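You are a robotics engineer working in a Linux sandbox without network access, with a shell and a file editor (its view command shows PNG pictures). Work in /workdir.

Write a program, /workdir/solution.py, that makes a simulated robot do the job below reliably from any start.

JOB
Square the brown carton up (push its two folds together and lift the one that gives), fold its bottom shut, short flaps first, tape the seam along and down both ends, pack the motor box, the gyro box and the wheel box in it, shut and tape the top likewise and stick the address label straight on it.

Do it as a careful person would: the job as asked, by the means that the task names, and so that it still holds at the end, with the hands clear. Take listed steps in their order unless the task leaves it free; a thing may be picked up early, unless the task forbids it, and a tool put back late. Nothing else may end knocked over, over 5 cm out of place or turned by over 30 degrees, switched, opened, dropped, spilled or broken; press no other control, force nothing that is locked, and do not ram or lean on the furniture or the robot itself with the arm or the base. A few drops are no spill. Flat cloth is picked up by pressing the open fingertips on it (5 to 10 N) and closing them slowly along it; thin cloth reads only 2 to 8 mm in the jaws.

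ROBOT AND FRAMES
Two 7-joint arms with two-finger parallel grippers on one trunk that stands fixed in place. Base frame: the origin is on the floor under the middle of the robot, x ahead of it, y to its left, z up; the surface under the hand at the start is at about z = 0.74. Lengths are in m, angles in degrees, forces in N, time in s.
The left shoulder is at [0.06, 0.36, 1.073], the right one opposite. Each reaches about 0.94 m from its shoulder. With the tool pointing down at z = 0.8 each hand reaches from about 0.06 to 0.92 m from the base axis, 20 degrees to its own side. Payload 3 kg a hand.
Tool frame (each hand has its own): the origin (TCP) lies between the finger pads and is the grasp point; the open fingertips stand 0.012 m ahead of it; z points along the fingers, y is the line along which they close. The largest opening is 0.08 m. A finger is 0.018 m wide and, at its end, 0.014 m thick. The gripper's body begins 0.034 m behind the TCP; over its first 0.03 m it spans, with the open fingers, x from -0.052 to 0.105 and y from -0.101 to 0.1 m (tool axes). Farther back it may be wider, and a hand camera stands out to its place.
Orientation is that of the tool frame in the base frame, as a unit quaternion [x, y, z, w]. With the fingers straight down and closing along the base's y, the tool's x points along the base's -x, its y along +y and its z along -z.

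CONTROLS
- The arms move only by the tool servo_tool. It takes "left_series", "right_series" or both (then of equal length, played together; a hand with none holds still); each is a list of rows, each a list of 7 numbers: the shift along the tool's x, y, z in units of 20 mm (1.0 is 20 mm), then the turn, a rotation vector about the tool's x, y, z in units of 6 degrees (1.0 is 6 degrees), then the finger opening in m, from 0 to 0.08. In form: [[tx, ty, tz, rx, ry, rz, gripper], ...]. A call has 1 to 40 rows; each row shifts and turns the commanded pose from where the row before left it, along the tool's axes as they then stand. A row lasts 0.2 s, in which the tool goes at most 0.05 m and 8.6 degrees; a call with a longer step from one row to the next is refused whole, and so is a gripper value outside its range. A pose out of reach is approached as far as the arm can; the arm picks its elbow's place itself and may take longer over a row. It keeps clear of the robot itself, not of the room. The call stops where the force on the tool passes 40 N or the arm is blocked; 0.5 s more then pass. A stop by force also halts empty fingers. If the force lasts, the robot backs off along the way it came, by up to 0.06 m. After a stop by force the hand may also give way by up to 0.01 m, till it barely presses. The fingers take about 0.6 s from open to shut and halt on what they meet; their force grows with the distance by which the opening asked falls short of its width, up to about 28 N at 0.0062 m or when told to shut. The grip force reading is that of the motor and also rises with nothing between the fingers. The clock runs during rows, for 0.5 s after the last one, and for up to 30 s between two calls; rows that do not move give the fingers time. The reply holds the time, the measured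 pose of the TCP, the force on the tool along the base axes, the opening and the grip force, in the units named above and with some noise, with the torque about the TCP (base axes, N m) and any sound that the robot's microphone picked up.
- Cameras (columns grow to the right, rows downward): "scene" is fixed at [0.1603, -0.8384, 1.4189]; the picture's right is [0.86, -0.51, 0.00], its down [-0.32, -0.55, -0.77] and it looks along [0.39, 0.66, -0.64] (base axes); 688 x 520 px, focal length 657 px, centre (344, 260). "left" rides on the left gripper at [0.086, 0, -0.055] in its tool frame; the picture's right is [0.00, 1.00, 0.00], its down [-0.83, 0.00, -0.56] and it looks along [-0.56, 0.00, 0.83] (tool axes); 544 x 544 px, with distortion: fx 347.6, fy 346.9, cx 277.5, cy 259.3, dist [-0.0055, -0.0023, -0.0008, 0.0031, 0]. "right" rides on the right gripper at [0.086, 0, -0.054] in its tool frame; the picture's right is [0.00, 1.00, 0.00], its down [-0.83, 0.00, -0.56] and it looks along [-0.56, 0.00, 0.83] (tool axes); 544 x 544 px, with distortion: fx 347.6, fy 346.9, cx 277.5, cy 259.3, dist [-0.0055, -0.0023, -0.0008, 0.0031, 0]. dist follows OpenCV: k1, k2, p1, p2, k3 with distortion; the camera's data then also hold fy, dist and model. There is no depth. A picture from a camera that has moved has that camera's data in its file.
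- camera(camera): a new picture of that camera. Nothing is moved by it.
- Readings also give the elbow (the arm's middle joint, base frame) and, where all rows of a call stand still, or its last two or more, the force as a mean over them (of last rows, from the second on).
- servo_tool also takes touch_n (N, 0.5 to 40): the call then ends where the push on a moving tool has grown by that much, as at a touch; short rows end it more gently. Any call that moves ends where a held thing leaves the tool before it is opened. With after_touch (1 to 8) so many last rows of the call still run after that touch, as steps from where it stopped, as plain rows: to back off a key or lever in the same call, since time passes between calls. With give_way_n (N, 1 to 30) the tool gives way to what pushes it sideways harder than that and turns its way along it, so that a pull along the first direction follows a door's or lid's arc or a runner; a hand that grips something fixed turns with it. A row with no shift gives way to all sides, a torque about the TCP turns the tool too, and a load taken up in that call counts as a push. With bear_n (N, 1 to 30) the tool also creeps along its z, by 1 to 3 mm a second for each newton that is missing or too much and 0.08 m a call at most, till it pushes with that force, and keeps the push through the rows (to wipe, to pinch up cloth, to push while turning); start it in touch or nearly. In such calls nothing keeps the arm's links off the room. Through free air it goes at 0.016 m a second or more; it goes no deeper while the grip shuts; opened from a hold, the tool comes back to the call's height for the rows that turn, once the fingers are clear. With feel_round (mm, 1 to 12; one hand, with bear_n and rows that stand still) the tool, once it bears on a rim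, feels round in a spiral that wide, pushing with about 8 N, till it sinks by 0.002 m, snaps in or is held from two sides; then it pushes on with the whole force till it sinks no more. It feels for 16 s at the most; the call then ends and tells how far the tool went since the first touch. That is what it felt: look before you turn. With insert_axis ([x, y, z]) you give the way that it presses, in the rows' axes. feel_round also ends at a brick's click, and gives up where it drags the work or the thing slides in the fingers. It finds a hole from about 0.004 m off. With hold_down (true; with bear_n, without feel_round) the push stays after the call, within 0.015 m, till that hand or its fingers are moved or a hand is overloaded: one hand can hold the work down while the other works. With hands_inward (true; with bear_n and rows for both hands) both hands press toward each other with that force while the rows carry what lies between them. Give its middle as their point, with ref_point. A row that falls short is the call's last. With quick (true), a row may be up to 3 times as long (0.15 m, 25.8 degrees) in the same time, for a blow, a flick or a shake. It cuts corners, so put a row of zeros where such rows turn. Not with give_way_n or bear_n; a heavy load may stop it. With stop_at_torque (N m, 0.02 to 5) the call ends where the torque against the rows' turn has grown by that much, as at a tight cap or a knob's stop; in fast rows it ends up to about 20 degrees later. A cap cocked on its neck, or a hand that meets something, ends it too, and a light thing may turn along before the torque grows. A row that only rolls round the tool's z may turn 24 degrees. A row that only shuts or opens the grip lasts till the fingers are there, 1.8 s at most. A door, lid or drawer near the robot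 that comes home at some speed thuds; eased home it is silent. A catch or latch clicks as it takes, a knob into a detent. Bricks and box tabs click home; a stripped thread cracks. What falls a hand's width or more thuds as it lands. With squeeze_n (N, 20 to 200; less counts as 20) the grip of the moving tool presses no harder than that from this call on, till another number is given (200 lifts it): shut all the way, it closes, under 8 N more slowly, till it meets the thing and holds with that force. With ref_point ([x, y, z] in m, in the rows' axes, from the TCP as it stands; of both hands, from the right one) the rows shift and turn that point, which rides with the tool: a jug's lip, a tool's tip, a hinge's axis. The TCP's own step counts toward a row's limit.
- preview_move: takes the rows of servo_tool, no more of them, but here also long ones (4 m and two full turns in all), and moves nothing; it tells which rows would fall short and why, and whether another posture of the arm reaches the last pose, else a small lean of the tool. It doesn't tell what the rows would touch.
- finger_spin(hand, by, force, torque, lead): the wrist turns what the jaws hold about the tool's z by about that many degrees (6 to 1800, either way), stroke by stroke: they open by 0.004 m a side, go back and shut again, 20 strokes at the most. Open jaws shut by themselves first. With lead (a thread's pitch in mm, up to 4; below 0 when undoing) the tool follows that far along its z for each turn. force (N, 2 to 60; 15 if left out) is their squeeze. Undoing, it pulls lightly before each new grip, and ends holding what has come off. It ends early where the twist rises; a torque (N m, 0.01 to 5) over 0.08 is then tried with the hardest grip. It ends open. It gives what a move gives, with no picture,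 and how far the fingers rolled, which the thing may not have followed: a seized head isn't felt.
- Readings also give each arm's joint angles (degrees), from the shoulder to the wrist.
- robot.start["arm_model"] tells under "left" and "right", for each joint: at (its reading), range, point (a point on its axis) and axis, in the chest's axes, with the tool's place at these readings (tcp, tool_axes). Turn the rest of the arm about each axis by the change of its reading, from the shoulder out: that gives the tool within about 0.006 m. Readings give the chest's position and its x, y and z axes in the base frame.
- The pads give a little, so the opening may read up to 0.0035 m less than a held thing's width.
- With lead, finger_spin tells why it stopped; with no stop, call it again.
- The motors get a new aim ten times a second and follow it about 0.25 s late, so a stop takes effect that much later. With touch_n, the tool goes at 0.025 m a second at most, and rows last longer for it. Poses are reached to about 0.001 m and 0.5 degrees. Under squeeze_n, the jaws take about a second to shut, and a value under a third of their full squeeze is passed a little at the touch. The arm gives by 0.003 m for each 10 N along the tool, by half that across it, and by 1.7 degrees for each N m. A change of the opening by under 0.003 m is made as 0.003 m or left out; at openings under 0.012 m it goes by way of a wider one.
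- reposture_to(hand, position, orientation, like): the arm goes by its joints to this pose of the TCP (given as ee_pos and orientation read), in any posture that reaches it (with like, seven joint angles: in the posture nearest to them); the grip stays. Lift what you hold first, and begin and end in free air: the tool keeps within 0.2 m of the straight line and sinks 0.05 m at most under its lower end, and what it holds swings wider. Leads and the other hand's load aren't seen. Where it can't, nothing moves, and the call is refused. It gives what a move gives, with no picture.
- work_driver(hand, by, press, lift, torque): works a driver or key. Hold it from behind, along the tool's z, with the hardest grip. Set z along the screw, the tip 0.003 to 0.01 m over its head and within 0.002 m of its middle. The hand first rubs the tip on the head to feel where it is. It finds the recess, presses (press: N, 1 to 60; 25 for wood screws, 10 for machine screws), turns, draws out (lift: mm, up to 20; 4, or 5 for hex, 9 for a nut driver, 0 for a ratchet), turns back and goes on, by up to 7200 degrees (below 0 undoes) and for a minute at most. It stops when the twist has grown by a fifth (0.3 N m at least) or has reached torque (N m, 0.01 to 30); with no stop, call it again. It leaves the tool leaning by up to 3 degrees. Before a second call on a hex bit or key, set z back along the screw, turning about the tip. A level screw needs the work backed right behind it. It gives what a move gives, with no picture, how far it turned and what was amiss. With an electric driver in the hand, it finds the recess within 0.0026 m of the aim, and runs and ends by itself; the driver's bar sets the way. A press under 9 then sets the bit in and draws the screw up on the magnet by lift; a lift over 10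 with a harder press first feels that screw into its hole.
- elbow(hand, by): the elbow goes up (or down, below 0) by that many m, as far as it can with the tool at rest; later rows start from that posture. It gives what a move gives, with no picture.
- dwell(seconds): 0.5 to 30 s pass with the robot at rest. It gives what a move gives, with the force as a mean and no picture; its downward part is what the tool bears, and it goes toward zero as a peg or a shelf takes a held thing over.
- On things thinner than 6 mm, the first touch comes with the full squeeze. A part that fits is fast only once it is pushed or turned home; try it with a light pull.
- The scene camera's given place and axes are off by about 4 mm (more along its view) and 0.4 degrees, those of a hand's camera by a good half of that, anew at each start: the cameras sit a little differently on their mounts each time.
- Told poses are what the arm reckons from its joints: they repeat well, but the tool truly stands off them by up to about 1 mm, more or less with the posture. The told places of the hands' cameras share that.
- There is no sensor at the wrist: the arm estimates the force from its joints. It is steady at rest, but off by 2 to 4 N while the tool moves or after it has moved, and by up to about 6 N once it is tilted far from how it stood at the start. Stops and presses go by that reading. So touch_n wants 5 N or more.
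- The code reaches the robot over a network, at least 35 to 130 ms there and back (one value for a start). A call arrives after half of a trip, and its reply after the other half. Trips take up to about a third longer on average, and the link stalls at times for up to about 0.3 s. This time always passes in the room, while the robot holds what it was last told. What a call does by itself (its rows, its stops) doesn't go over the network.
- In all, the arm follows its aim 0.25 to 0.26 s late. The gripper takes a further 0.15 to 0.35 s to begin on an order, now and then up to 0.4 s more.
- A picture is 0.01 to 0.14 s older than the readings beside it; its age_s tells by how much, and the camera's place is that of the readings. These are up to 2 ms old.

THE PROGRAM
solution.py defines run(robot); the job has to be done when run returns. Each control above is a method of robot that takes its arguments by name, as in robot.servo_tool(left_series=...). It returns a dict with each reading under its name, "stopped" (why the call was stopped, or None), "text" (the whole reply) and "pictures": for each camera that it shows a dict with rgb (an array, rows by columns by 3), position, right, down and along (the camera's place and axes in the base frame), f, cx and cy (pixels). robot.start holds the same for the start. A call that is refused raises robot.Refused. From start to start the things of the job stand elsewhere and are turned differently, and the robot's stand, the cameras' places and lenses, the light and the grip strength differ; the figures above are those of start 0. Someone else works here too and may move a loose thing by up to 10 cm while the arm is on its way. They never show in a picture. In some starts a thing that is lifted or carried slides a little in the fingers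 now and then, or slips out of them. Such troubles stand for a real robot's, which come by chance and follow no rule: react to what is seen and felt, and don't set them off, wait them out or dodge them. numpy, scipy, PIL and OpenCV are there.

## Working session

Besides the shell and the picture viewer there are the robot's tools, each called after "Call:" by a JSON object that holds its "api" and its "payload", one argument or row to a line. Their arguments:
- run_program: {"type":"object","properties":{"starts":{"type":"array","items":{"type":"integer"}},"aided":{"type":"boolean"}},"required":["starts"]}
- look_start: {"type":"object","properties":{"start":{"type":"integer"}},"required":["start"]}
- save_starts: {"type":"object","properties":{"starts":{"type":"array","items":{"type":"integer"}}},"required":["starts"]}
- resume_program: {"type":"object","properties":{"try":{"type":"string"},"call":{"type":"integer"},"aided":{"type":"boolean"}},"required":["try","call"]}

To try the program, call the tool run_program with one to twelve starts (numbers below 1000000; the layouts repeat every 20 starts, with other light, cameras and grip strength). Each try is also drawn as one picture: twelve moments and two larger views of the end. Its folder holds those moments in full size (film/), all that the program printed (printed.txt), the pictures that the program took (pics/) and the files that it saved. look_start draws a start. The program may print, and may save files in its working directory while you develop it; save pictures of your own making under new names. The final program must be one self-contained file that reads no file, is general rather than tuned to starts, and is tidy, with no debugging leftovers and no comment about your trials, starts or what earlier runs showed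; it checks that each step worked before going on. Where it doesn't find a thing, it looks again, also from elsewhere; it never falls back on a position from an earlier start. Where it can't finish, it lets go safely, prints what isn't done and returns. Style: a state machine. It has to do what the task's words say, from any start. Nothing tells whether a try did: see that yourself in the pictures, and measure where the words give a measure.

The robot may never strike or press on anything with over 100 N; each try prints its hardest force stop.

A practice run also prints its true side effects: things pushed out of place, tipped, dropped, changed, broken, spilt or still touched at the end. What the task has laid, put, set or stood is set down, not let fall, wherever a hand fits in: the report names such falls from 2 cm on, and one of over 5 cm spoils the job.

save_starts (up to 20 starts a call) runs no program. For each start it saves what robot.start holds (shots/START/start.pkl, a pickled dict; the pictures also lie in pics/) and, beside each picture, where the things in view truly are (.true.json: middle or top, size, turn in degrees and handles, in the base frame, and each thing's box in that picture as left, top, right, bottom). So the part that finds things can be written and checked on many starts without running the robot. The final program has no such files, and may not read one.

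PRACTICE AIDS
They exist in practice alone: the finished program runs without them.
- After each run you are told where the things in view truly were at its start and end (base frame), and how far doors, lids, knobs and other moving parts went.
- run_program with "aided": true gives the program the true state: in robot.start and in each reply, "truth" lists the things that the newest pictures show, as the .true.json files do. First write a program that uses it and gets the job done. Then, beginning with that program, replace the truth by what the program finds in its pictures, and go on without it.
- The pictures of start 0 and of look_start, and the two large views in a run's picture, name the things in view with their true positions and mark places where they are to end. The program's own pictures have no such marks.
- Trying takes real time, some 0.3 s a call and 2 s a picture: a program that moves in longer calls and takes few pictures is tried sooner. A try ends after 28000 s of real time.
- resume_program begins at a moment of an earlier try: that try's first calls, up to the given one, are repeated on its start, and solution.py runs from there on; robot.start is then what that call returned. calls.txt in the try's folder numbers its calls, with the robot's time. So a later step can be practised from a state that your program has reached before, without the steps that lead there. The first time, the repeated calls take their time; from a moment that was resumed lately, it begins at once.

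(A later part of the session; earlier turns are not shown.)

```bash
cd /workdir; wc -c src/*; cat src/a_base.py src/b_arms.py src/c_moves.py
```

```text
 4483 src/a_base.py
10241 src/b_arms.py
10150 src/c_moves.py
18701 src/d_eyes.py
15671 src/e_room.py
31796 src/f_job.py
91042 total
"""Square, shut, tape, pack, close and label a carton with two arms."""

import math
import re
from collections import Counter
from contextlib import contextmanager, suppress
from functools import partial
from typing import NamedTuple

import cv2
import numpy as np
from scipy.optimize import least_squares, minimize
from scipy.spatial.transform import Rotation

# ---------------------------------------------------------------- geometry

X, Y, Z = np.eye(3)
ORIGIN = np.zeros(3)


def vec(*values):
    return np.array(values, float)


def unit(v):
    return v / np.linalg.norm(v)


def sin(degrees):
    return math.sin(math.radians(degrees))


def cos(degrees):
    return math.cos(math.radians(degrees))


def wrap(degrees, period=360):
    """The equal angle nearest to zero."""
    return (degrees + period / 2) % period - period / 2


def heading(v):
    return math.degrees(math.atan2(v[1], v[0]))


def ramp(value, low, high):
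    """0 at low, 1 at high."""
    return np.clip((value - low) / (high - low), 0, 1)


def span(start, stop, step):
    """Values after start, up to stop, at most step apart."""
    count = max(1, math.ceil(abs(stop - start) / step - 1e-9))
    return np.linspace(start, stop, count + 1)[1:]


def turned(axis, degrees):
    return cv2.Rodrigues(axis * math.radians(degrees))[0]


def axes(z, x):
    """The orientation with that z axis and its x axis nearest to x."""
    z = unit(z)
    x = unit(x - z * (x @ z))
    return np.column_stack([x, np.cross(z, x), z])


class Pose(NamedTuple):
    p: np.ndarray
    R: np.ndarray

    def __call__(self, points):
        return self.p + np.asarray(points) @ self.R.T

    def __matmul__(self, other):
        return Pose(self(other.p), self.R @ other.R)

    def inverse(self):
        return Pose(-self.p @ self.R, self.R.T)

    def shifted(self, shift):
        return Pose(self.p + shift, self.R)

    def blend(self, other, share):
        turn = Rotation.from_matrix(self.R.T @ other.R).as_rotvec()
        return Pose(self.p + share * (other.p - self.p), self.R @ cv2.Rodrigues(share * turn)[0])

    def angle_to(self, other):
        return math.degrees(math.acos(np.clip((np.trace(self.R.T @ other.R) - 1) / 2, -1, 1)))

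    @property
    def yaw(self):
        return heading(self.R[:, 0])


def place(x, y, z, yaw=0.0):
    return Pose(vec(x, y, z), turned(Z, yaw))


def twist(axis, degrees):
    return Pose(ORIGIN, turned(axis, degrees))


def apart(a, b):
    return np.linalg.norm((a.p - b.p)[:2])


def corners(low, high):
    return np.stack(np.meshgrid(*zip(low, high)), -1).reshape(-1, 3)


def circle(radius, count=48):
    return np.array([vec(radius * cos(angle), radius * sin(angle), 0) for angle in np.arange(count) * 360 / count])


def put(own, point, R):
    """The pose with orientation R whose own point lies at point."""
    return Pose(point - R @ own, R)


# ---------------------------------------------------------------- the things

TABLE = 0.74

# The carton's frame lies in the middle of its walls, x along the seam, z toward the end in work.
LENGTH, WIDTH = 0.095, 0.0675  # half of the inside
BOARD = 0.0035
FLAP = 0.067
SHORT_HINGE, LONG_HINGE, LID = 0.0415, 0.0455, 0.0465
ON_SIDE, ON_FLAPS, ON_BOTTOM = TABLE + 0.071, TABLE + 0.113, TABLE + LID  # heights of that middle
FLAT_LENGTH, FLAT_WIDTH = LENGTH + WIDTH, 0.1115

BOXES = {"motor box": vec(0.068, 0.048, 0.036), "gyro box": vec(0.060, 0.042, 0.026),
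         "wheel box": vec(0.086, 0.045, 0.030)}

# The gun's frame lies in its handle, x toward the roller, y toward the roll.
GUN_HEIGHT = TABLE + 0.029
HANDLE = corners((-0.1, -0.011, -0.012), (0.03, 0.011, 0.012))
ROLLER, ROLLER_RADIUS = vec(0.194, -0.033, 0), 0.012
NOSE = vec(0.2025, -0.0415, -0.028)
CREEP = 0.00033  # of the hanging gun out of the jaws, for each degree that it is levered in them
ROLL, ROLL_RADIUS = vec(0.0875, 0.0265, 0), 0.055
TAIL = 0.052  # of tape down each end

LEAFLET_LEAN = 36


class Trouble(Exception):
    """A step did not go as it should."""


class OutOfReach(Trouble):
    """A hand fell short of a pose."""

    def __str__(self):
        return f"the {self.args[0]} hand fell short"


class Lost(Trouble):
    """A thing has slipped out of the hands."""


class Unseen(Trouble):
    """A thing was not found in the pictures."""

    def __str__(self):
        return f"the {self.args[0]} was not found"


def expect(condition, trouble, kind=Trouble):
    if not condition:
        raise kind(trouble)


# ---------------------------------------------------------------- the arms

HANDS = LEFT, RIGHT = "left", "right"
SIDE = {LEFT: 1, RIGHT: -1}
SHOULDER = {hand: vec(0.06, 0.36 * SIDE[hand], 1.073) for hand in HANDS}
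DOWN = axes(-Z, -X)
WRIST_MIDDLE = -45
CLEAR_HEIGHT = 1.04
PARK = {LEFT: Pose(vec(0.44, 0.24, 1.08), DOWN), RIGHT: Pose(vec(0.44, -0.52, 1.08), DOWN)}
PARK_JOINTS = {LEFT: [18, -25, 0, 145, 0, 60, 18], RIGHT: [-23, -23, 0, 143, 0, 60, -23]}
ELBOW_OUT = [-45, 55, 75, 96, -40, 80, -78]  # of the right arm, so that the left hand can work beside its forearm
WRIST_ACROSS = [45, 0, 0, 140, 115, 30, -135]  # of the left arm, so that its hand can point to the right


def hand_parts(opening):
    """Boxes that outline a hand: fingers, palm, motor, camera and wrist."""
    return [((-0.009, opening / 2, -0.034), (0.009, opening / 2 + 0.015, 0.012)),
            ((-0.009, -opening / 2 - 0.015, -0.034), (0.009, -opening / 2, 0.012)),
            ((-0.019, -0.102, -0.15), (0.019, 0.102, -0.036)),
            ((-0.052, -0.016, -0.078), (-0.026, 0.016, -0.034)),
            ((0.067, -0.013, -0.075), (0.105, 0.013, -0.036)),
            ((-0.042, -0.042, -0.26), (0.042, 0.042, -0.1))]


def lean_and_spin(R):
    """Splits an orientation into a lean from the vertical and a spin from DOWN."""
    axis = np.cross(-Z, R[:, 2])
    size = np.linalg.norm(axis)
    lean = axis / size * math.atan2(size, -R[2, 2]) if size > 1e-9 else ORIGIN
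    return lean, heading(-cv2.Rodrigues(-lean)[0] @ R[:, 0])


def wrist_angle(hand, pose, near=WRIST_MIDDLE):
    """About what the last joint reads at that pose, and the spin that goes with it."""
    bearing = heading(pose.p - SHOULDER[hand])
    angle = near + wrap(SIDE[hand] * (lean_and_spin(pose.R)[1] - bearing) - near)
    return angle, bearing + SIDE[hand] * angle


def within_reach(hand, pose):
    """That pose, drawn in or out if the arm would be stretched or folded up."""
    arm = pose(-0.23 * Z) - SHOULDER[hand]
    out, limits = math.hypot(*arm[:2]), np.sqrt(np.maximum(vec(0.3, 0.76) ** 2 - arm[2] ** 2, 0))
    return pose.shifted((np.clip(out, *limits) - out) * unit(arm * (X + Y)))


class Arms:
    """Moves the hands through poses given in the base frame."""

    def __init__(self, robot):
        self.robot = robot
        self.reading = robot.start
        self.aim = {hand: self.pose(hand) for hand in HANDS}
        self.opening = {hand: float(np.clip(self.gap(hand), 0, 0.08)) for hand in HANDS}
        self.heard = ""
        self.trail = []

    def pose(self, hand):
        turn = Rotation.from_quat(self.reading[hand + "_orientation"])
        return Pose(vec(*self.reading[hand + "_ee_pos"]), turn.as_matrix())

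    def gap(self, hand):
        return self.reading[hand + "_finger_gap"]

    def holds(self, hand):
        """Whether the shut fingers are kept apart by something thick."""
        return self.opening[hand] == 0 and self.gap(hand) > 0.012

    def squeeze(self):
        """By how much a thing between the hands keeps them farther apart than they were told to be."""
        return np.linalg.norm(self.pose(LEFT).p - self.pose(RIGHT).p) - np.linalg.norm(self.aim[LEFT].p - self.aim[RIGHT].p)

    def order(self, control, **arguments):
        try:
            self.reading = getattr(self.robot, control)(**arguments)
        except self.robot.Refused as refusal:
            raise Trouble(f"the robot refused: {refusal}") from None
        self.heard += " ".join(str(value) for key, value in self.reading.items() if "heard" in key)

    def dwell(self, seconds):
        self.order("dwell", seconds=seconds)

    def settle(self, hands=HANDS):
        """Takes the measured poses for the commanded ones."""
        for hand in hands:
            self.aim[hand] = self.pose(hand)

    def rows(self, hand, poses):
        rows, last = [], self.aim[hand]
        for pose in poses:
            step = last.inverse() @ pose
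            turn = Rotation.from_matrix(step.R).as_rotvec(degrees=True)
            rows.append([*map(float, step.p / 0.02), *map(float, turn / 6), self.opening[hand]])
            last = pose
        return rows

    def play(self, paths, **options):
        """One row for each pose. Tells whether a touch that was asked for ended it."""
        count = len(next(iter(paths.values())))
        for first in range(0, count, 40):
            part = {hand: path[first:first + 40] for hand, path in paths.items()}
            holding = [hand for hand in part if self.holds(hand)]
            self.order("servo_tool", **{hand + "_series": self.rows(hand, path) for hand, path in part.items()}, **options)
            stopped = self.reading["stopped"] or ""
            row = re.search(r"row (\d+)", stopped)
            gone = int(row[1]) - 1 if row else 40
            self.trail.append(({hand: [self.aim[hand], *path[:gone]] for hand, path in part.items()}, dict(self.opening)))
            self.aim.update({hand: path[-1] for hand, path in part.items()})
            touched = "touch_n" in options and "force on the tool" in stopped
            short = [hand for hand in part if hand + " hand out of reach" in self.reading["text"]]
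            if stopped or short:
                self.settle(HANDS if stopped and "changed by" not in stopped else part)
            expect(all(map(self.holds, holding)), "a thing has slipped out of the fingers", Lost)
            if touched:
                return True
            expect(not stopped, "a move was " + stopped.split(";")[0].split(" (the")[0])
            if short:
                raise OutOfReach(short[0])
        return False

    def move(self, ways, opening=None, step=0.04, turn=8, **options):
        """Straight lines from pose to pose; with two hands, their poses are reached together."""
        if opening is not None:
            self.opening.update({hand: float(opening) for hand in ways})
        paths = {hand: [] for hand in ways}
        now = {hand: self.aim[hand] for hand in ways}
        for goals in zip(*ways.values()):
            goals = dict(zip(ways, goals))
            size = max(max(np.linalg.norm(goal.p - now[hand].p) / step, goal.angle_to(now[hand]) / turn)
                       for hand, goal in goals.items())
            for hand, goal in goals.items():
                paths[hand] += [now[hand].blend(goal, share) for share in span(0, 1, 1 / max(size, 1))]
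            now = goals
        return self.play(paths, **options)

    def shift(self, hands, by, **options):
        return self.move({hand: [self.aim[hand].shifted(by)] for hand in hands}, **options)

    def grip(self, hand, opening):
        self.opening[hand] = float(opening)
        self.order("servo_tool", **{hand + "_series": self.rows(hand, [self.aim[hand]])})
        self.trail.append(({hand: [self.aim[hand]]}, dict(self.opening)))

    @contextmanager
    def undone_on_trouble(self):
        """If something goes wrong within, the hands go back the way they came, and so put back what they hold."""
        self.trail = []
        try:
            yield
        except Lost:
            raise
        except Trouble:
            for ways, openings in self.trail[::-1]:
                for hand in ways:
                    if self.opening[hand] != openings[hand]:
                        self.grip(hand, openings[hand])
                self.move({hand: way[::-1] for hand, way in ways.items()}, step=0.02, turn=8.5)
            raise

    def flight(self, hand, goal, height):
        """Up, over and down, turning the way that the wrist allows."""
        start = self.aim[hand]
        spins = (wrist_angle(hand, start, self.reading[hand + "_joint angles"][6])[1],
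                 wrist_angle(hand, goal)[1])
        leans = lean_and_spin(start.R)[0], lean_and_spin(goal.R)[0]
        ends = [pose.shifted(Z * max(0, height - pose.p[2])) for pose in (start, goal)]
        size = max(np.linalg.norm(ends[1].p - ends[0].p) / 0.045,
                   math.hypot(spins[1] - spins[0], math.degrees(np.linalg.norm(leans[1] - leans[0]))) / 7.5)
        over = [Pose(ends[0].p + share * (ends[1].p - ends[0].p),
                     cv2.Rodrigues(leans[0] + share * (leans[1] - leans[0]))[0]
                     @ turned(Z, spins[0] + share * (spins[1] - spins[0])) @ DOWN)
                for share in span(0, 1, 1 / max(size, 1))]
        return [ends[0]], over, [goal]

    def fly(self, goals, opening, height):
        ways = {hand: [] for hand in goals}
        for legs in zip(*(self.flight(hand, goal, height) for hand, goal in goals.items())):
            count = max(map(len, legs))
            for hand, leg in zip(goals, legs):
                ways[hand] += leg + leg[-1:] * (count - len(leg))
        pace = 0.55 if any(map(self.holds, goals)) else 1
        self.move(ways, opening=opening, step=0.048 * pace, turn=8.4 * pace)

    def travel(self, goals, opening=None, height=CLEAR_HEIGHT):
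        """Takes hands through free air, above that height; an arm that falls short draws back and starts anew."""
        try:
            self.fly(goals, opening, height)
        except OutOfReach as short:
            hand, = short.args
            if "other arm" in self.reading["text"]:
                self.shift([hand], 0.1 * SIDE[hand] * Y)
            else:
                self.reposture(hand, PARK[hand], PARK_JOINTS[hand])
            self.fly(goals, opening, height)

    def reposture(self, hand, pose, joints):
        """Takes a hand to that pose, with the arm's joints about at those angles."""
        self.order("reposture_to", hand=hand, position=pose.p.tolist(), like=joints,
                   orientation=Rotation.from_matrix(pose.R).as_quat().tolist())
        if self.reading["stopped"]:
            self.settle()
            raise Trouble(f"the {hand} arm was stopped while it changed its posture")
        self.aim[hand] = pose

    def park(self, hands=HANDS):
        """Takes the hands out of the way, and elbows that have wandered back to their usual places."""
        self.travel({hand: PARK[hand] for hand in hands})
        for hand in hands:
            if np.abs(vec(*self.reading[hand + "_joint angles"]) - PARK_JOINTS[hand]).max() > 15:
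                self.reposture(hand, PARK[hand], PARK_JOINTS[hand])

# ---------------------------------------------------------------- where the hands go
# Each function gives hand poses in the frame of the thing that is worked on.

NEAR_EDGE, FAR_EDGE = vec(0.009, 0, 0.012), vec(-0.009, 0, 0.012)  # of the fingertips, as from the camera
FINGER_WIDTH = 0.018
GUN_GRIP = Pose(0.017 * X, np.diag([-1.0, 1, -1]))
CLAMP_OPENING, HOLD_OPENING, SHORT_OPENING = 0.03, 0.042, 0.055
GRASP_SLACK = 0.02  # by which the jaws are wider than a box
FAR_LEAN = 15  # of the gun at the carton's far end


def leaning(push, degrees, camera):
    """Fingers down and tipped toward push; camera tells the side on which the camera rides."""
    return axes(push * sin(degrees) - Z * cos(degrees), camera)


def at(frame, beats):
    """Turns a list of {hand: pose in that frame} into {hand: list of poses in the base frame}."""
    return {hand: [frame @ beat[hand] for beat in beats] for hand in beats[0]}


def backstop(rise=0.0):
    """The left fingertips behind the flat carton's left fold."""
    return put(FAR_EDGE, vec(-FLAT_LENGTH - 0.0075, 0, rise), leaning(X, 5, -X))


def at_fold(x, z):
    """The right fingertips at the flat carton's right fold."""
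    return put(NEAR_EDGE, vec(x, 0, z), leaning(-X, 20, -X))


def at_both_folds():
    return {LEFT: backstop(0.007), RIGHT: at_fold(FLAT_LENGTH + 0.01, 0.0082)}


def opening_arc(angle):
    """Where the right fold is led while the walls stand at that angle, and how the backstop rises.

    Past the ride angle the left wall leans on the left hand's body, and the carton slides away from it.
    """
    ride, arm = 49.7, 0.0625
    leaned = max(angle, ride)
    x = 0.138 + 2 * WIDTH * (cos(angle) - 1) + np.interp(angle, (10, 30), (0, 0.008)) + arm * (cos(ride) - cos(leaned))
    z = 0.0082 + 2 * WIDTH * (sin(angle) - 0.035) - np.interp(angle, (50, 60), (0, 0.002))
    return x, z, arm * (sin(leaned) - sin(ride))


def on_top_wall(angle, rise):
    """The left fingertips on the upper wall, while the end walls stand at that angle."""
    return backstop(rise + 2 * WIDTH * sin(angle) + 0.004).shifted((0.078 + 2 * WIDTH * cos(angle)) * X)


def tube_hold(gap, rise=0.0):
    """Both hands from above on the end walls of the squared tube, which lies with its top flaps toward y.

    They are rolled, so that the two fingertips of each bear at different heights and keep the walls upright.
    """
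    reach = LENGTH + BOARD + gap
    return {LEFT: put(FAR_EDGE, vec(-reach, 0, 0.044 + rise), turned(X, 20) @ leaning(X, 22, -X)),
            RIGHT: put(NEAR_EDGE, vec(reach, 0, 0.044 + rise), turned(X, -20) @ leaning(-X, 22, -X))}


def tube_clamp(gap):
    """Both hands from the sides on the tube's end walls, rolled so that they can tip it a quarter turn."""
    down = Y * sin(55) - Z * cos(55)
    return {hand: put(NEAR_EDGE, vec(0, -0.018, 0.038) - inward * (LENGTH + BOARD + gap),
                      axes(inward * cos(18) + down * sin(18), inward))
            for hand, inward in ((LEFT, X), (RIGHT, -X))}


def flap_pinch(rise=0.0):
    """The right hand astride the upright right long flap."""
    return Pose(vec(0, -WIDTH - BOARD / 2, LONG_HINGE + FLAP - 0.016 + rise), DOWN)


def on_short_flaps(inside, height):
    """Each hand astride an end wall, its inner fingertip that far inside and above the hinge."""
    beat = {}
    for hand, inward in ((LEFT, X), (RIGHT, -X)):
        R = leaning(inward, 18, SIDE[hand] * Y) @ turned(Y, -18)
        finger = vec(0, math.copysign(SHORT_OPENING / 2, R[:, 1] @ inward), 0.012)
        beat[hand] = put(finger, inward * (inside - LENGTH) + Z * (SHORT_HINGE + height), R)
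    return beat


def on_long_flaps(angle, rise=0.0, out=0.0):
    """The fingertips on the outside of the long flaps, folded in by that angle."""
    beat = {}
    for hand in HANDS:
        inward = -SIDE[hand] * Y
        R = leaning(inward, 22, -inward)
        along, face = inward * sin(angle) + Z * cos(angle), Z * sin(angle) - inward * cos(angle)
        reach = FLAP * along + 0.019 * R[:, 2] if angle < -22 else 0.048 * along
        point = -inward * (WIDTH + out) + Z * (LONG_HINGE + rise) + reach + BOARD * face - SIDE[hand] * 0.02 * X
        beat[hand] = put(FAR_EDGE, point, R)
    return beat


def in_long_flaps(angle, rise=0.0):
    """The fingertips on the inside of the long flaps, folded in by that angle."""
    beat = {}
    for hand in HANDS:
        inward = -SIDE[hand] * Y
        point = (-inward * WIDTH + Z * (LONG_HINGE + rise) - SIDE[hand] * 0.02 * X
                 + 0.05 * (inward * sin(angle) + Z * cos(angle)))
        beat[hand] = put(NEAR_EDGE, point, leaning(inward, 20, -inward))
    return beat


def on_both_short_flaps(rise):
    """The left fingertips on both short flaps, out of the right long flap's sweep."""
    return put(NEAR_EDGE, vec(0, 0.04, SHORT_HINGE + rise), leaning(-Y, 12, Y))


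def box_grip(size, rise=0.0):
    """A hand on the box's upper rim, a little toward the end at which its camera rides."""
    return Pose(vec(-0.014, 0, size[2] / 2 + 0.003 + rise), DOWN)


def box_touches(size):
    """The ways to set both fingertips on a box, as far apart as its top allows: each with its opening."""
    top = (TABLE + size[2]) * Z
    for spin in range(0, 360, 30):
        room = min((size[0] - 0.018) / max(abs(sin(spin)), 0.1), (size[1] - 0.018) / max(abs(cos(spin)), 0.1))
        for touch in (put(0.012 * Z, top, DOWN), put(NEAR_EDGE, top, leaning(X, 18, -X))):
            yield twist(Z, spin) @ touch, room - 0.014


def in_carton(end, height):
    """A hand between the short flaps, toward that end (1 is far, -1 near), its camera toward the other."""
    return Pose(vec(0.029 * end, 0, height), axes(-Z, -end * X))


def across_seam(rise):
    """The left fingertips on both long flaps, near the robot's end, the wrist away from the right arm."""
    push = vec(cos(50), -sin(50), 0)
    return put(NEAR_EDGE, vec(-0.06, 0, LID + rise), leaning(push, 30, -push))


def across_far_end(rise):
    """The right fingertips on both long flaps alike, so that they don't turn the carton."""
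    return put(NEAR_EDGE, vec(0.07, 0, LID + rise), leaning(-X, 30, -X))


def beside_seam(rise):
    """The left fingertips on the left edge of the lid, out of the gun's way."""
    return put(NEAR_EDGE, vec(-0.01, 0.058, LID + rise), leaning(-Y, 30, Y))


def gun_raised(gun, grip):
    """The hand's way while it raises the lying gun about its nose; held level, the gun would tip in the fingers."""
    way = [gun @ put(NOSE, NOSE, turned(vec(cos(30), sin(30), 0), angle)) @ grip for angle in range(0, 56, 5)]
    return way[:4] + [within_reach(RIGHT, pose) for pose in way[4:] + [way[-1].shifted(vec(-0.06, 0, 0.08))]]


def gun_at(x, z, lean, skew=0.0):
    """The gun with its roller there, running toward the robot, its handle leaning back by that angle.

    The farther it leans, the more of the skew turns it to the left, about the roller's right end.
    """
    nose, roll = -Z * cos(lean) - X * sin(lean), X * cos(lean) - Z * sin(lean)
    R = turned(Z, skew * ramp(lean, -10, -45)) @ np.column_stack([nose, roll, np.cross(nose, roll)])
    return put(ROLLER + 0.025 * Z, vec(x, -0.025, z), R)


def close_stations(*stations):
    """Stations of (x, z, lean, lever) on the way through those, close enough to keep the roller on its line."""
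    found = []
    for start, stop in zip(stations, stations[1:]):
        size = max(math.hypot(*(stop - start)[:2]) / 0.007, abs(stop[2] - start[2]) / 3, abs(stop[3] - start[3]) / 2, 1)
        found += [start + share * (stop - start) for share in span(0, 1, 1 / size)]
    return found


def side_clamp(lean, gap):
    """Both hands on the long walls of the carton standing upright, leaning from above by that angle.

    With a lean below 0 they lean from below, and the fingertips' other edge bears.
    """
    beat = {}
    for hand in HANDS:
        inward = -SIDE[hand] * Y
        R = axes(inward * cos(lean) - Z * sin(lean), Z)
        edge, height = (NEAR_EDGE, 0.022) if lean >= 0 else (FAR_EDGE, 0.004)
        beat[hand] = put(edge, height * Z - inward * (WIDTH + BOARD + gap), R)
    return beat


CAMERA = Pose(vec(0.086, 0, -0.055), Rotation.from_matrix(
    np.column_stack([Y, vec(-0.828, 0, -0.561), vec(-0.561, 0, 0.828)])).as_matrix())


def viewpoint(target, bearing, elevation, distance):
    """The hand whose camera sees the target from that bearing, clear of its own fingers."""
    back = vec(cos(bearing), sin(bearing), 0)
    eye = target + distance * (back * cos(elevation) + Z * sin(elevation))
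    along = -back * cos(elevation - 8) - Z * sin(elevation - 8)
    return Pose(eye, axes(along, np.cross(back, Z))) @ CAMERA.inverse()


def on_label(x, z, pitch):
    """The left hand holding the label by the end from which the frame's x runs."""
    return Pose(vec(x, 0, z), axes(X * cos(pitch) - Z * sin(pitch), Y))


def label_press(x, z, lean=0):
    """The right fingertips side by side on the label, leaning away from the left hand."""
    return put(NEAR_EDGE if lean else 0.012 * Z, vec(x, 0, z), leaning(-X, lean, X))


def above(point, attempt=0):
    """A viewpoint over that point of the table; each further attempt looks from elsewhere."""
    bearing, elevation = ((180, 76), (150, 68), (210, 68))[attempt % 3]
    return viewpoint(vec(np.clip(point[0], 0.42, 0.7), point[1], TABLE), bearing, elevation, 0.42)


def around(pose, attempt=0):
    """Viewpoints for both hands, across opposite corners of the carton."""
    bearing = 65 + wrap(pose.yaw - 15, 90) + (0, -18, 18)[attempt % 3]
    return {hand: viewpoint(pose.p, bearing - 180 * (hand == RIGHT), 48, 0.33 + 0.03 * (attempt > 0)) for hand in HANDS}


def from_the_right(pose):
    """A viewpoint for the right hand while the left one is at the carton."""
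    return viewpoint(pose.p, pose.yaw - 80, 50, 0.33)


def facing_ends(pose, attempt=0):
    """Viewpoints from which the left hand sees the carton's lid and far end, the right hand its lid and near end."""
    bearing = pose.yaw + (36, 28, 44)[attempt % 3]
    return {hand: viewpoint(pose.p, bearing - 180 * (hand == RIGHT), 42, 0.37) for hand in HANDS}
```

```bash
cd /workdir; cat src/d_eyes.py
```

```text
# ---------------------------------------------------------------- seeing

def bridged(image, reach):
    """The image with its gaps filled, where they are at most twice that many pixels wide in some direction."""
    filled = []
    for angle in range(0, 180, 30):
        line, way = np.zeros((2 * reach + 1,) * 2, np.uint8), np.round(reach * vec(cos(angle), sin(angle))).astype(int)
        cv2.line(line, (reach - way).tolist(), (reach + way).tolist(), 1)
        filled.append(cv2.morphologyEx(image, cv2.MORPH_CLOSE, line | line[::-1, ::-1]))
    return np.max(filled, 0)


# How well a pixel's redness, yellowness and brightness suit a colour.
COLOURS = {
    "card": lambda r, y, b: ramp(r, 0.04, 0.11) * ramp(y, 0.07, 0.15) * ramp(r, 0.5, 0.42) * np.maximum(ramp(y, 0.52, 0.44), ramp(b, -0.8, -0.65)),
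    "red": lambda r, y, b: ramp(r - np.maximum(y, 0), 0.15, 0.3),
    "motor box": lambda r, y, b: ramp(-r - y, 0.15, 0.27),
    "gyro box": lambda r, y, b: np.maximum(ramp(y - r, 0.12, 0.28), ramp(b, -0.1, 0.05) * ramp(y - r, 0.02, 0.06)) * ramp(r, -0.03, -0.09),
    "wheel box": lambda r, y, b: np.maximum(ramp(r, 0.42, 0.5), ramp(r - y / 2, 0.09, 0.15)) * ramp(y, -0.02, 0.03) * ramp(r + b, -0.9, -0.7),
    "dark": lambda r, y, b: ramp(b, -0.4, -0.6) * ramp(np.abs(r + 0.04), 0.16, 0.1) * ramp(np.abs(y + 0.05), 0.2, 0.13),
    "white": lambda r, y, b: ramp(b, -0.55, -0.35) * ramp(np.hypot(r, y), 0.2, 0.1),
}


def table_tones(tones, rgb):
    """The redness, yellowness and brightness of the white table."""
    red, yellow, bright = tones
    pale = (np.abs(red - 0.05) < 0.14) & (np.abs(yellow - 0.1) < 0.17) & (bright > np.percentile(bright, 97) - 0.5)
    white = pale & (np.max(rgb, 2) < 250)
    if white.sum() < 2000:
        white = bright >= np.percentile(bright, 90)
    return np.array([np.median(red[white]), np.median(yellow[white]), np.median(bright[pale | white])], np.float32)


class View:
    """A hand camera's picture, with its colours taken relative to the white table."""

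    def __init__(self, picture, hand, opening, white=None):
        self.hand = hand
        self.eye = Pose(vec(*picture["position"]), np.column_stack([picture[axis] for axis in ("right", "down", "along")]))
        self.focal, self.centre = vec(picture["f"], picture.get("fy", picture["f"])), vec(picture["cx"], picture["cy"])
        self.dist = vec(*picture.get("dist", [0] * 5))
        light = np.log(cv2.GaussianBlur(np.asarray(picture["rgb"], np.float32), (0, 0), 0.8) + 8)
        tones = np.stack([light[..., 0] - light[..., 1], light[..., 1] - light[..., 2], light[..., 1]])
        self.white = table_tones(tones, picture["rgb"]) if white is None else white
        self.red, self.yellow, self.bright = tones - self.white[:, None, None]
        self.free = np.ones(self.bright.shape, np.uint8)
        finger = corners((-0.013, opening / 2 - 0.003, -0.034), (0.014, opening / 2 + 0.03, 0.016))
        for part in (finger, finger * vec(1, -1, 1), corners((-0.02, -0.1, -0.04), (0.023, 0.1, -0.033))):
            self.hide(hand(part))
        self.maps = {}

    def hide(self, part):
        """Leaves out what lies behind that convex part."""
        cv2.fillConvexPoly(self.free, cv2.convexHull(self.pixels(part).astype(np.int32)), 0)

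    def correct(self, mount_error):
        self.eye = Pose(self.eye(mount_error), self.eye.R)
        return self

    def votes(self, colour):
        """1 where that colour shows, -1 where it doesn't, 0 behind the fingers."""
        if colour not in self.maps:
            match = COLOURS[colour](self.red, self.yellow, self.bright).astype(np.float32)
            if colour in BOXES:
                glare = ramp(self.bright, 0.15, 0.3)
                match = np.maximum(bridged(match, int(5.5 / (self.eye.p[2] - TABLE))), glare / 2)
            self.maps[colour] = (2 * match - 1) * self.free
        return self.maps[colour]

    def pixels(self, points):
        local = (points - self.eye.p) @ self.eye.R
        xy = local[..., :2] / np.maximum(local[..., 2:], 0.01)
        k1, k2, p1, p2, _ = self.dist
        r2 = np.minimum((xy ** 2).sum(-1, keepdims=True), 2)
        tangential = vec(p2, p1)
        return (xy * (1 + k1 * r2 + k2 * r2 ** 2 + 2 * (xy @ tangential)[..., None]) + r2 * tangential) * self.focal + self.centre

    def sample(self, image, points):
        """The image's values at those points; nan where they aren't seen."""
        pixels = self.pixels(points).astype(np.float32)
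        rows = pixels.reshape(-1, pixels.shape[-2], 2)
        image = np.where(self.free, image, np.float32("nan"))
        return cv2.remap(image, rows, None, cv2.INTER_LINEAR, borderValue=math.nan).reshape(pixels.shape[:-1])

    def count(self, colour, parts):
        """The sum of the votes within the outline of those convex parts, and the outline's area."""
        outlines = [self.pixels(part) for part in parts]
        points, size = np.vstack(outlines), self.free.shape[::-1]
        low, high = (np.clip(corner, 0, size).astype(int) for corner in (points.min(0), points.max(0) + 2))
        if (high <= low).any():
            return 0.0, 0
        mask = np.zeros((high - low)[::-1], np.uint8)
        for outline in outlines:
            cv2.fillConvexPoly(mask, cv2.convexHull((16 * (outline - low)).astype(np.int32)), 1, shift=4)
        area = cv2.countNonZero(mask)
        return cv2.mean(self.votes(colour)[low[1]:high[1], low[0]:high[0]], mask)[0] * area, area

    def shows(self, colour, part):
        votes, area = self.count(colour, [part])
        return votes > 0.1 * area


PADS = np.array([[0.002, -0.0445, 0.0004], [0.002, 0.0445, 0.0004]])  # the middles of the dark pads, with the jaws wide open


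def find_mount_error(views):
    """How far a camera sits from its told place, in its own axes, by where its views show the pads."""
    view, brightest = views[0], np.max([view.bright for view in views], 0)
    pads, seen = view.hand(PADS), []
    for corner in np.maximum(view.pixels(pads).astype(int) - 75, 0):
        window = brightest[corner[1]:corner[1] + 150, corner[0]:corner[0] + 150]
        dark = cv2.morphologyEx((window < np.percentile(window, 8) + 0.5).astype(np.uint8), cv2.MORPH_OPEN, np.ones((7, 7)))
        _, _, stats, middles = cv2.connectedComponentsWithStats(dark)
        seen.append(corner + middles[1 + stats[1:, cv2.CC_STAT_AREA].argmax()])
    error = least_squares(lambda shift: (view.pixels(pads - view.eye.R @ shift) - seen).ravel(), ORIGIN, x_scale=0.001).x
    return error if np.linalg.norm(error) < 0.012 else ORIGIN


def mosaic(views, image, xs, ys, z):
    """Each view's image on a level plane: rows along x, columns along y."""
    points = np.stack(np.meshgrid(xs, ys, [z], indexing="ij"), -1)[:, :, 0]
    return np.array([view.sample(image(view), points) for view in views])


def mean_seen(images):
    seen = np.isfinite(images)
    return np.where(seen, images, 0).sum(0) / np.maximum(seen.sum(0), 1)


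def spots(views, colour, z, radius, xs, ys, count=3):
    """Where, within those ranges, most of a disc at that height has the colour."""
    step = 0.004
    xs, ys = np.arange(*xs, step), np.arange(*ys, step)
    image = mean_seen(mosaic(views, lambda view: view.votes(colour) + 1, xs, ys, z)).astype(np.float32)
    size = 2 * round(radius / step) + 1
    image = cv2.filter2D(image, -1, cv2.getStructuringElement(cv2.MORPH_ELLIPSE, (size, size)).astype(np.float32), borderType=cv2.BORDER_CONSTANT)
    found, least = [], image.max() / 2
    while len(found) < count and image.max() > least:
        i, j = np.unravel_index(image.argmax(), image.shape)
        found.append(vec(xs[i], ys[j], 0))
        cv2.circle(image, (int(j), int(i)), size, 0, -1)
    return found


def agreement(views, layers):
    """The votes for a model, given as layers of (colour, weight, convex parts), and the most that there could be."""
    counts = [(weight * votes, max(weight, 0) * area) for colour, weight, parts in layers for view in views
              for votes, area in [view.count(colour, parts)]]
    return np.sum(counts, 0)


def fit(views, model, guesses, steps):
    """The model's values that suit the views best, and how well they do (1 at best)."""
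    loss = lambda values: -agreement(views, model(*values))[0]
    values = vec(*min(guesses, key=loss))
    for scale in (1, 0.4, 0.12):
        simplex = values + scale * np.vstack([np.zeros(len(values)), np.diag(steps)])
        values = minimize(loss, values, method="Nelder-Mead", options=dict(initial_simplex=simplex, maxfev=22 * len(values))).x
    votes, most = agreement(views, model(*values))
    return values, votes / max(most, 1)


class Shape(NamedTuple):
    """How a rigid thing looks, in its own frame."""
    name: str
    height: float  # of its frame
    layers: list
    mark: np.ndarray  # the middle of a patch in the first layer's colour
    radius: float  # of that patch
    least: float  # agreement by which it counts as found
    period: int = 360


LABEL = corners((-0.045, -0.03, 0), (0.045, 0.03, 0))
LABEL_ON_FEEDER, LABEL_ON_CARTON = place(-0.038, 0, 0), place(0, 0.032, LID)

FLAT = Shape("carton", TABLE, [("card", 1, [corners((-FLAT_LENGTH, -FLAT_WIDTH, 0.002), (FLAT_LENGTH, FLAT_WIDTH, 0.009))])],
             0.01 * Z, 0.12, 0.7, 180)
GUN = Shape("tape gun", GUN_HEIGHT,
            [("red", 1, [HANDLE, ROLL + circle(0.037, 24) + 0.026 * Z])],
            ROLL + 0.026 * Z, 0.037, 0.5)
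FEEDER = Shape("label feeder", TABLE + 0.075,
               [("dark", 1, [corners((-0.059, -0.06, -0.075), (0.059, 0.06, 0)), LABEL_ON_FEEDER(LABEL)]),
                ("dark", -2, [LABEL_ON_FEEDER(LABEL)])], -0.025 * Z, 0.06, 0.4)
STUCK_LABEL = Shape("label", ON_BOTTOM + LID, [("white", 2, [LABEL]), ("white", -1, [LABEL + 0.007 * np.sign(LABEL)])],
                    ORIGIN, 0.03, 0.3, 180)


def box_shape(name, floor=TABLE):
    half = BOXES[name] / 2
    return Shape(name, floor + half[2], [(name, 1, [corners(-half, half)])], half * Z, 0.03, 0.15, 180)


def fit_shape(views, shape, marks, yaws):
    """The pose of the thing, whose mark is near one of those points."""
    def pose(x, y, yaw):
        return put(shape.mark, vec(x, y, shape.height + shape.mark[2]), turned(Z, wrap(yaw)))

    def model(*values):
        frame = pose(*values)
        return [(colour, weight, [frame(part) for part in parts]) for colour, weight, parts in shape.layers]

    fits = [fit(views, model, [(*mark[:2], yaw) for yaw in yaws], (0.012, 0.012, 8)) for mark in marks]
    values, quality = max(fits, key=lambda fitted: agreement(views, model(*fitted[0]))[0], default=(ORIGIN, 0))
    if quality < shape.least:
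        raise Unseen(shape.name)
    return pose(*values)


def find(views, shape, xs, ys):
    """The pose of the thing, wherever within those ranges it is."""
    marks = spots(views, shape.layers[0][0], shape.height + shape.mark[2], shape.radius, xs, ys)
    return fit_shape(views, shape, marks, range(0, shape.period, 6))


def find_near(views, shape, pose, within=0.13):
    x, y, _ = pose(shape.mark)
    return find(views, shape, (x - within, x + within), (y - within, y + within))


def find_again(views, shape, pose, within=0.012):
    """The pose of the thing from close by; it has to be about where it was."""
    found = fit_shape(views, shape, [pose(shape.mark)], [pose.yaw])
    expect(apart(found, pose) < within and found.angle_to(pose) < 10, f"the {shape.name} has moved")
    return found


WORK_X, WORK_Y = (0.2, 0.9), (-0.55, 0.15)


def find_flat(views):
    """The flat carton, its x toward the fold that is farther from the slits in its upper layer."""
    flat = find(views, FLAT, WORK_X, WORK_Y)

    def slit(pose):
        points = np.stack(np.meshgrid(np.linspace(-0.04, -0.021, 20), np.r_[-0.1:-0.055:10j, 0.055:0.1:10j], [0.01]), -1)[:, :, 0]
        profiles = np.array([view.sample(view.bright, pose(points)) for view in views])
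        return mean_seen((profiles.max(2) - profiles.min(2)).ravel())

    return max((flat, flat @ twist(Z, 180)), key=slit) @ place(-0.003, 0, 0)


def find_table(views):
    """The x of the table's front edge and the y of its left edge."""
    def edge(values, profile):
        rise = cv2.filter2D(profile, -1, np.sign(np.arange(-3.0, 4))[:, None], borderType=cv2.BORDER_REPLICATE)
        if rise.max() < 1:
            raise Unseen("table's edge")
        return values[rise.argmax()]

    image = lambda xs, ys: mean_seen(mosaic(views, lambda view: (view.votes("white") + 1) / 2, xs, ys, TABLE))
    xs, ys = np.arange(0.2, 0.55, 0.003), np.arange(0.38, 0, -0.003)
    front = edge(xs, np.percentile(image(xs, np.arange(-0.45, 0.1, 0.01)), 80, axis=1))
    return front, edge(ys, np.percentile(image(front + np.arange(0.01, 0.15, 0.005), ys), 70, axis=0))


def find_leaflet(views, front):
    """The line of shadow at the foot of the leaflet that stands behind the work; its x runs across that line."""
    xs, ys = np.arange(0.36, 0.6, 0.002), np.arange(-0.12, 0.12, 0.008)
    points = np.stack(np.meshgrid(xs, ys, [0], indexing="ij"), -1)[:, :, 0]
    frames, strength = [place(front, -0.2, TABLE, yaw) for yaw in np.arange(-14, 14.1, 0.7)], []
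    for frame in frames:
        bright = np.array([view.sample(view.bright, frame(points)) for view in views])
        beside = np.minimum(np.roll(bright, 9, 1), np.roll(bright, -3, 1))
        strength.append(np.median(mean_seen(np.clip(beside - bright, 0, 0.2) * (beside > -0.5)), 1))
    strength = np.array(strength)[:, 9:-3]
    strong = np.flatnonzero(strength.max(0) > max(0.03, 0.6 * strength.max()))
    if not strong.size:
        raise Unseen("leaflet")
    nearest = strength[:, :strong[0] + 6]
    row, column = np.unravel_index(nearest.argmax(), nearest.shape)
    return frames[row] @ place(xs[9 + column], 0, 0)


FLAPS = {"far": X, "near": -X, "left": Y, "right": -Y}  # each with the way that its wall faces


def carton_shape(depth, shear, flaps):
    """The body, down to that depth, and the flaps, folded in by those angles."""
    half = vec(LENGTH + BOARD, WIDTH + BOARD, 0)
    parts = [corners(-half - depth * Z, half + LONG_HINGE * Z)]
    for outward, angle in zip(FLAPS.values(), flaps):
        hinge = outward * half + Z * (SHORT_HINGE if outward[0] else LONG_HINGE)
        tip = hinge + FLAP * (Z * cos(angle) - outward * sin(angle))
        side = np.cross(Z, outward) * half
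        parts.append(np.array([hinge - side, hinge + side, tip - 0.96 * side, tip + 0.96 * side]))
    return [part + np.outer(part[:, 1], X) * sin(shear) for part in parts]


def find_tube(views, guess):
    """The squared carton lying on its side, and by how much its end walls lean."""
    def model(x, y, yaw, shear):
        frame = place(x, y, ON_SIDE, yaw) @ twist(X, 90)
        return [("card", 1, [frame(part) for part in carton_shape(FLAT_WIDTH, shear, [0] * 4)])]

    starts = [guess.p, *spots(views, "card", ON_SIDE, 0.1, WORK_X, WORK_Y, 1)]
    (x, y, yaw, shear), quality = fit(views, model, [(*start[:2], guess.yaw + by, 0) for start in starts for by in range(-90, 90, 10)], (0.01, 0.01, 5, 8))
    if quality < 0.8:
        raise Unseen("carton")
    return place(x, y, ON_SIDE, TIP_YAW + wrap(yaw - TIP_YAW, 180)), shear


def find_carton(views, guess, flaps):
    """The upright carton and its flaps' angles. An angle that hardly shows in the outline stays as expected."""
    z = guess.p[2]

    def model(angles, x, y, yaw, shear):
        return [("card", 1, [place(x, y, z, yaw)(part) for part in carton_shape(z - TABLE, shear, angles.values())])]

    def merit(angles, values):
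        surprise = sum(min((angles[flap] - flaps[flap]) ** 2 / 1600, 1) for flap in FLAPS)
        return agreement(views, model(angles, *values))[0] - 2500 * surprise

    def refined(values):
        angles = flaps
        for steps in (range(-180, 181, 10), range(-8, 9, 2)):
            for flap in FLAPS:
                trials = [{**angles, flap: angles[flap] + by} for by in steps if abs(angles[flap] + by) <= 90]
                angles = max(trials, key=lambda trial: merit(trial, values))
            values, quality = fit(views, partial(model, angles), [values], (0.004, 0.004, 2, 3))
        return angles, values, quality

    starts = [guess.p, *spots(views, "card", z, 0.08, WORK_X, WORK_Y, 1)]
    guesses = [(*start[:2], guess.yaw + by, 0) for start in starts for by in range(-90, 90, 10)]
    moved, _ = fit(views, partial(model, flaps), guesses, (0.01, 0.01, 5, 3))
    angles, values, quality = max(refined(moved), refined((*guess.p[:2], guess.yaw, 0)), key=lambda found: merit(*found[:2]))
    if quality < 0.55:
        raise Unseen("carton")
    return place(*values[:2], z, values[2]), angles


def find_slip(view, colour, body, ways):
    """How far a body, given in the hand's frame, has tipped between the fingers and slid those ways."""
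    def slip(pitch, *slides):
        return Pose(np.dot(slides, ways), turned(Y, pitch))

    guesses = [(pitch, slide, *[0] * len(ways[1:])) for pitch in range(-40, 41, 5) for slide in (0, -0.008, 0.008)]
    values, quality = fit([view], lambda *values: [(colour, 1, [(view.hand @ slip(*values))(body)])], guesses, [3] + [0.003] * len(ways))
    expect(quality > 0.15, "thing in the hand", Unseen)
    return slip(*values)


def find_gun_grip(view):
    """The hand's pose in the frame of the gun, by the well-lit part of the handle."""
    view.hide(view.hand(corners((-0.06, -0.04, -0.012), (0.022, 0.04, -0.012))))
    grip = GUN_GRIP @ Pose(ORIGIN, find_slip(view, "red", GUN_GRIP.inverse()(HANDLE), [Y]).R.T)
    return grip if grip.angle_to(GUN_GRIP) > 1.5 else GUN_GRIP


def tape_shows(views, face, xs):
    """Whether, at each of those x, the middle of a face differs in colour from its two sides in one of the views."""
    strips = [np.linspace(y - 0.009, y + 0.009, 9) for y in (-0.046, 0, 0.046)]
    points = face(np.stack(np.meshgrid(xs, np.concatenate(strips), [0], indexing="ij"), -1)[:, :, 0])
    contrasts = []
    for view in views:
        tones = np.array([view.sample(image, points) for image in (view.red, view.yellow / 2)])
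        contrasts.append(np.hypot(*np.median(tones.reshape(2, -1, 3, 9), 3) @ vec(-0.5, 1, -0.5)))
    return (np.array(contrasts) > 0.022).any(0).all()


def is_taped(views, carton):
    """Whether tape runs along the lid and down both ends; the first view faces the far end, the other the near one."""
    ends = [carton @ Pose(outward * (LENGTH + BOARD) + LID * Z, axes(outward, -Z)) for outward in (X, -X)]
    return (tape_shows(views, carton.shifted(LID * Z), np.linspace(-0.085, 0.085, 9))
            and all(tape_shows([view], end, (0.014, 0.022, 0.03)) for view, end in zip(views, ends)))
```

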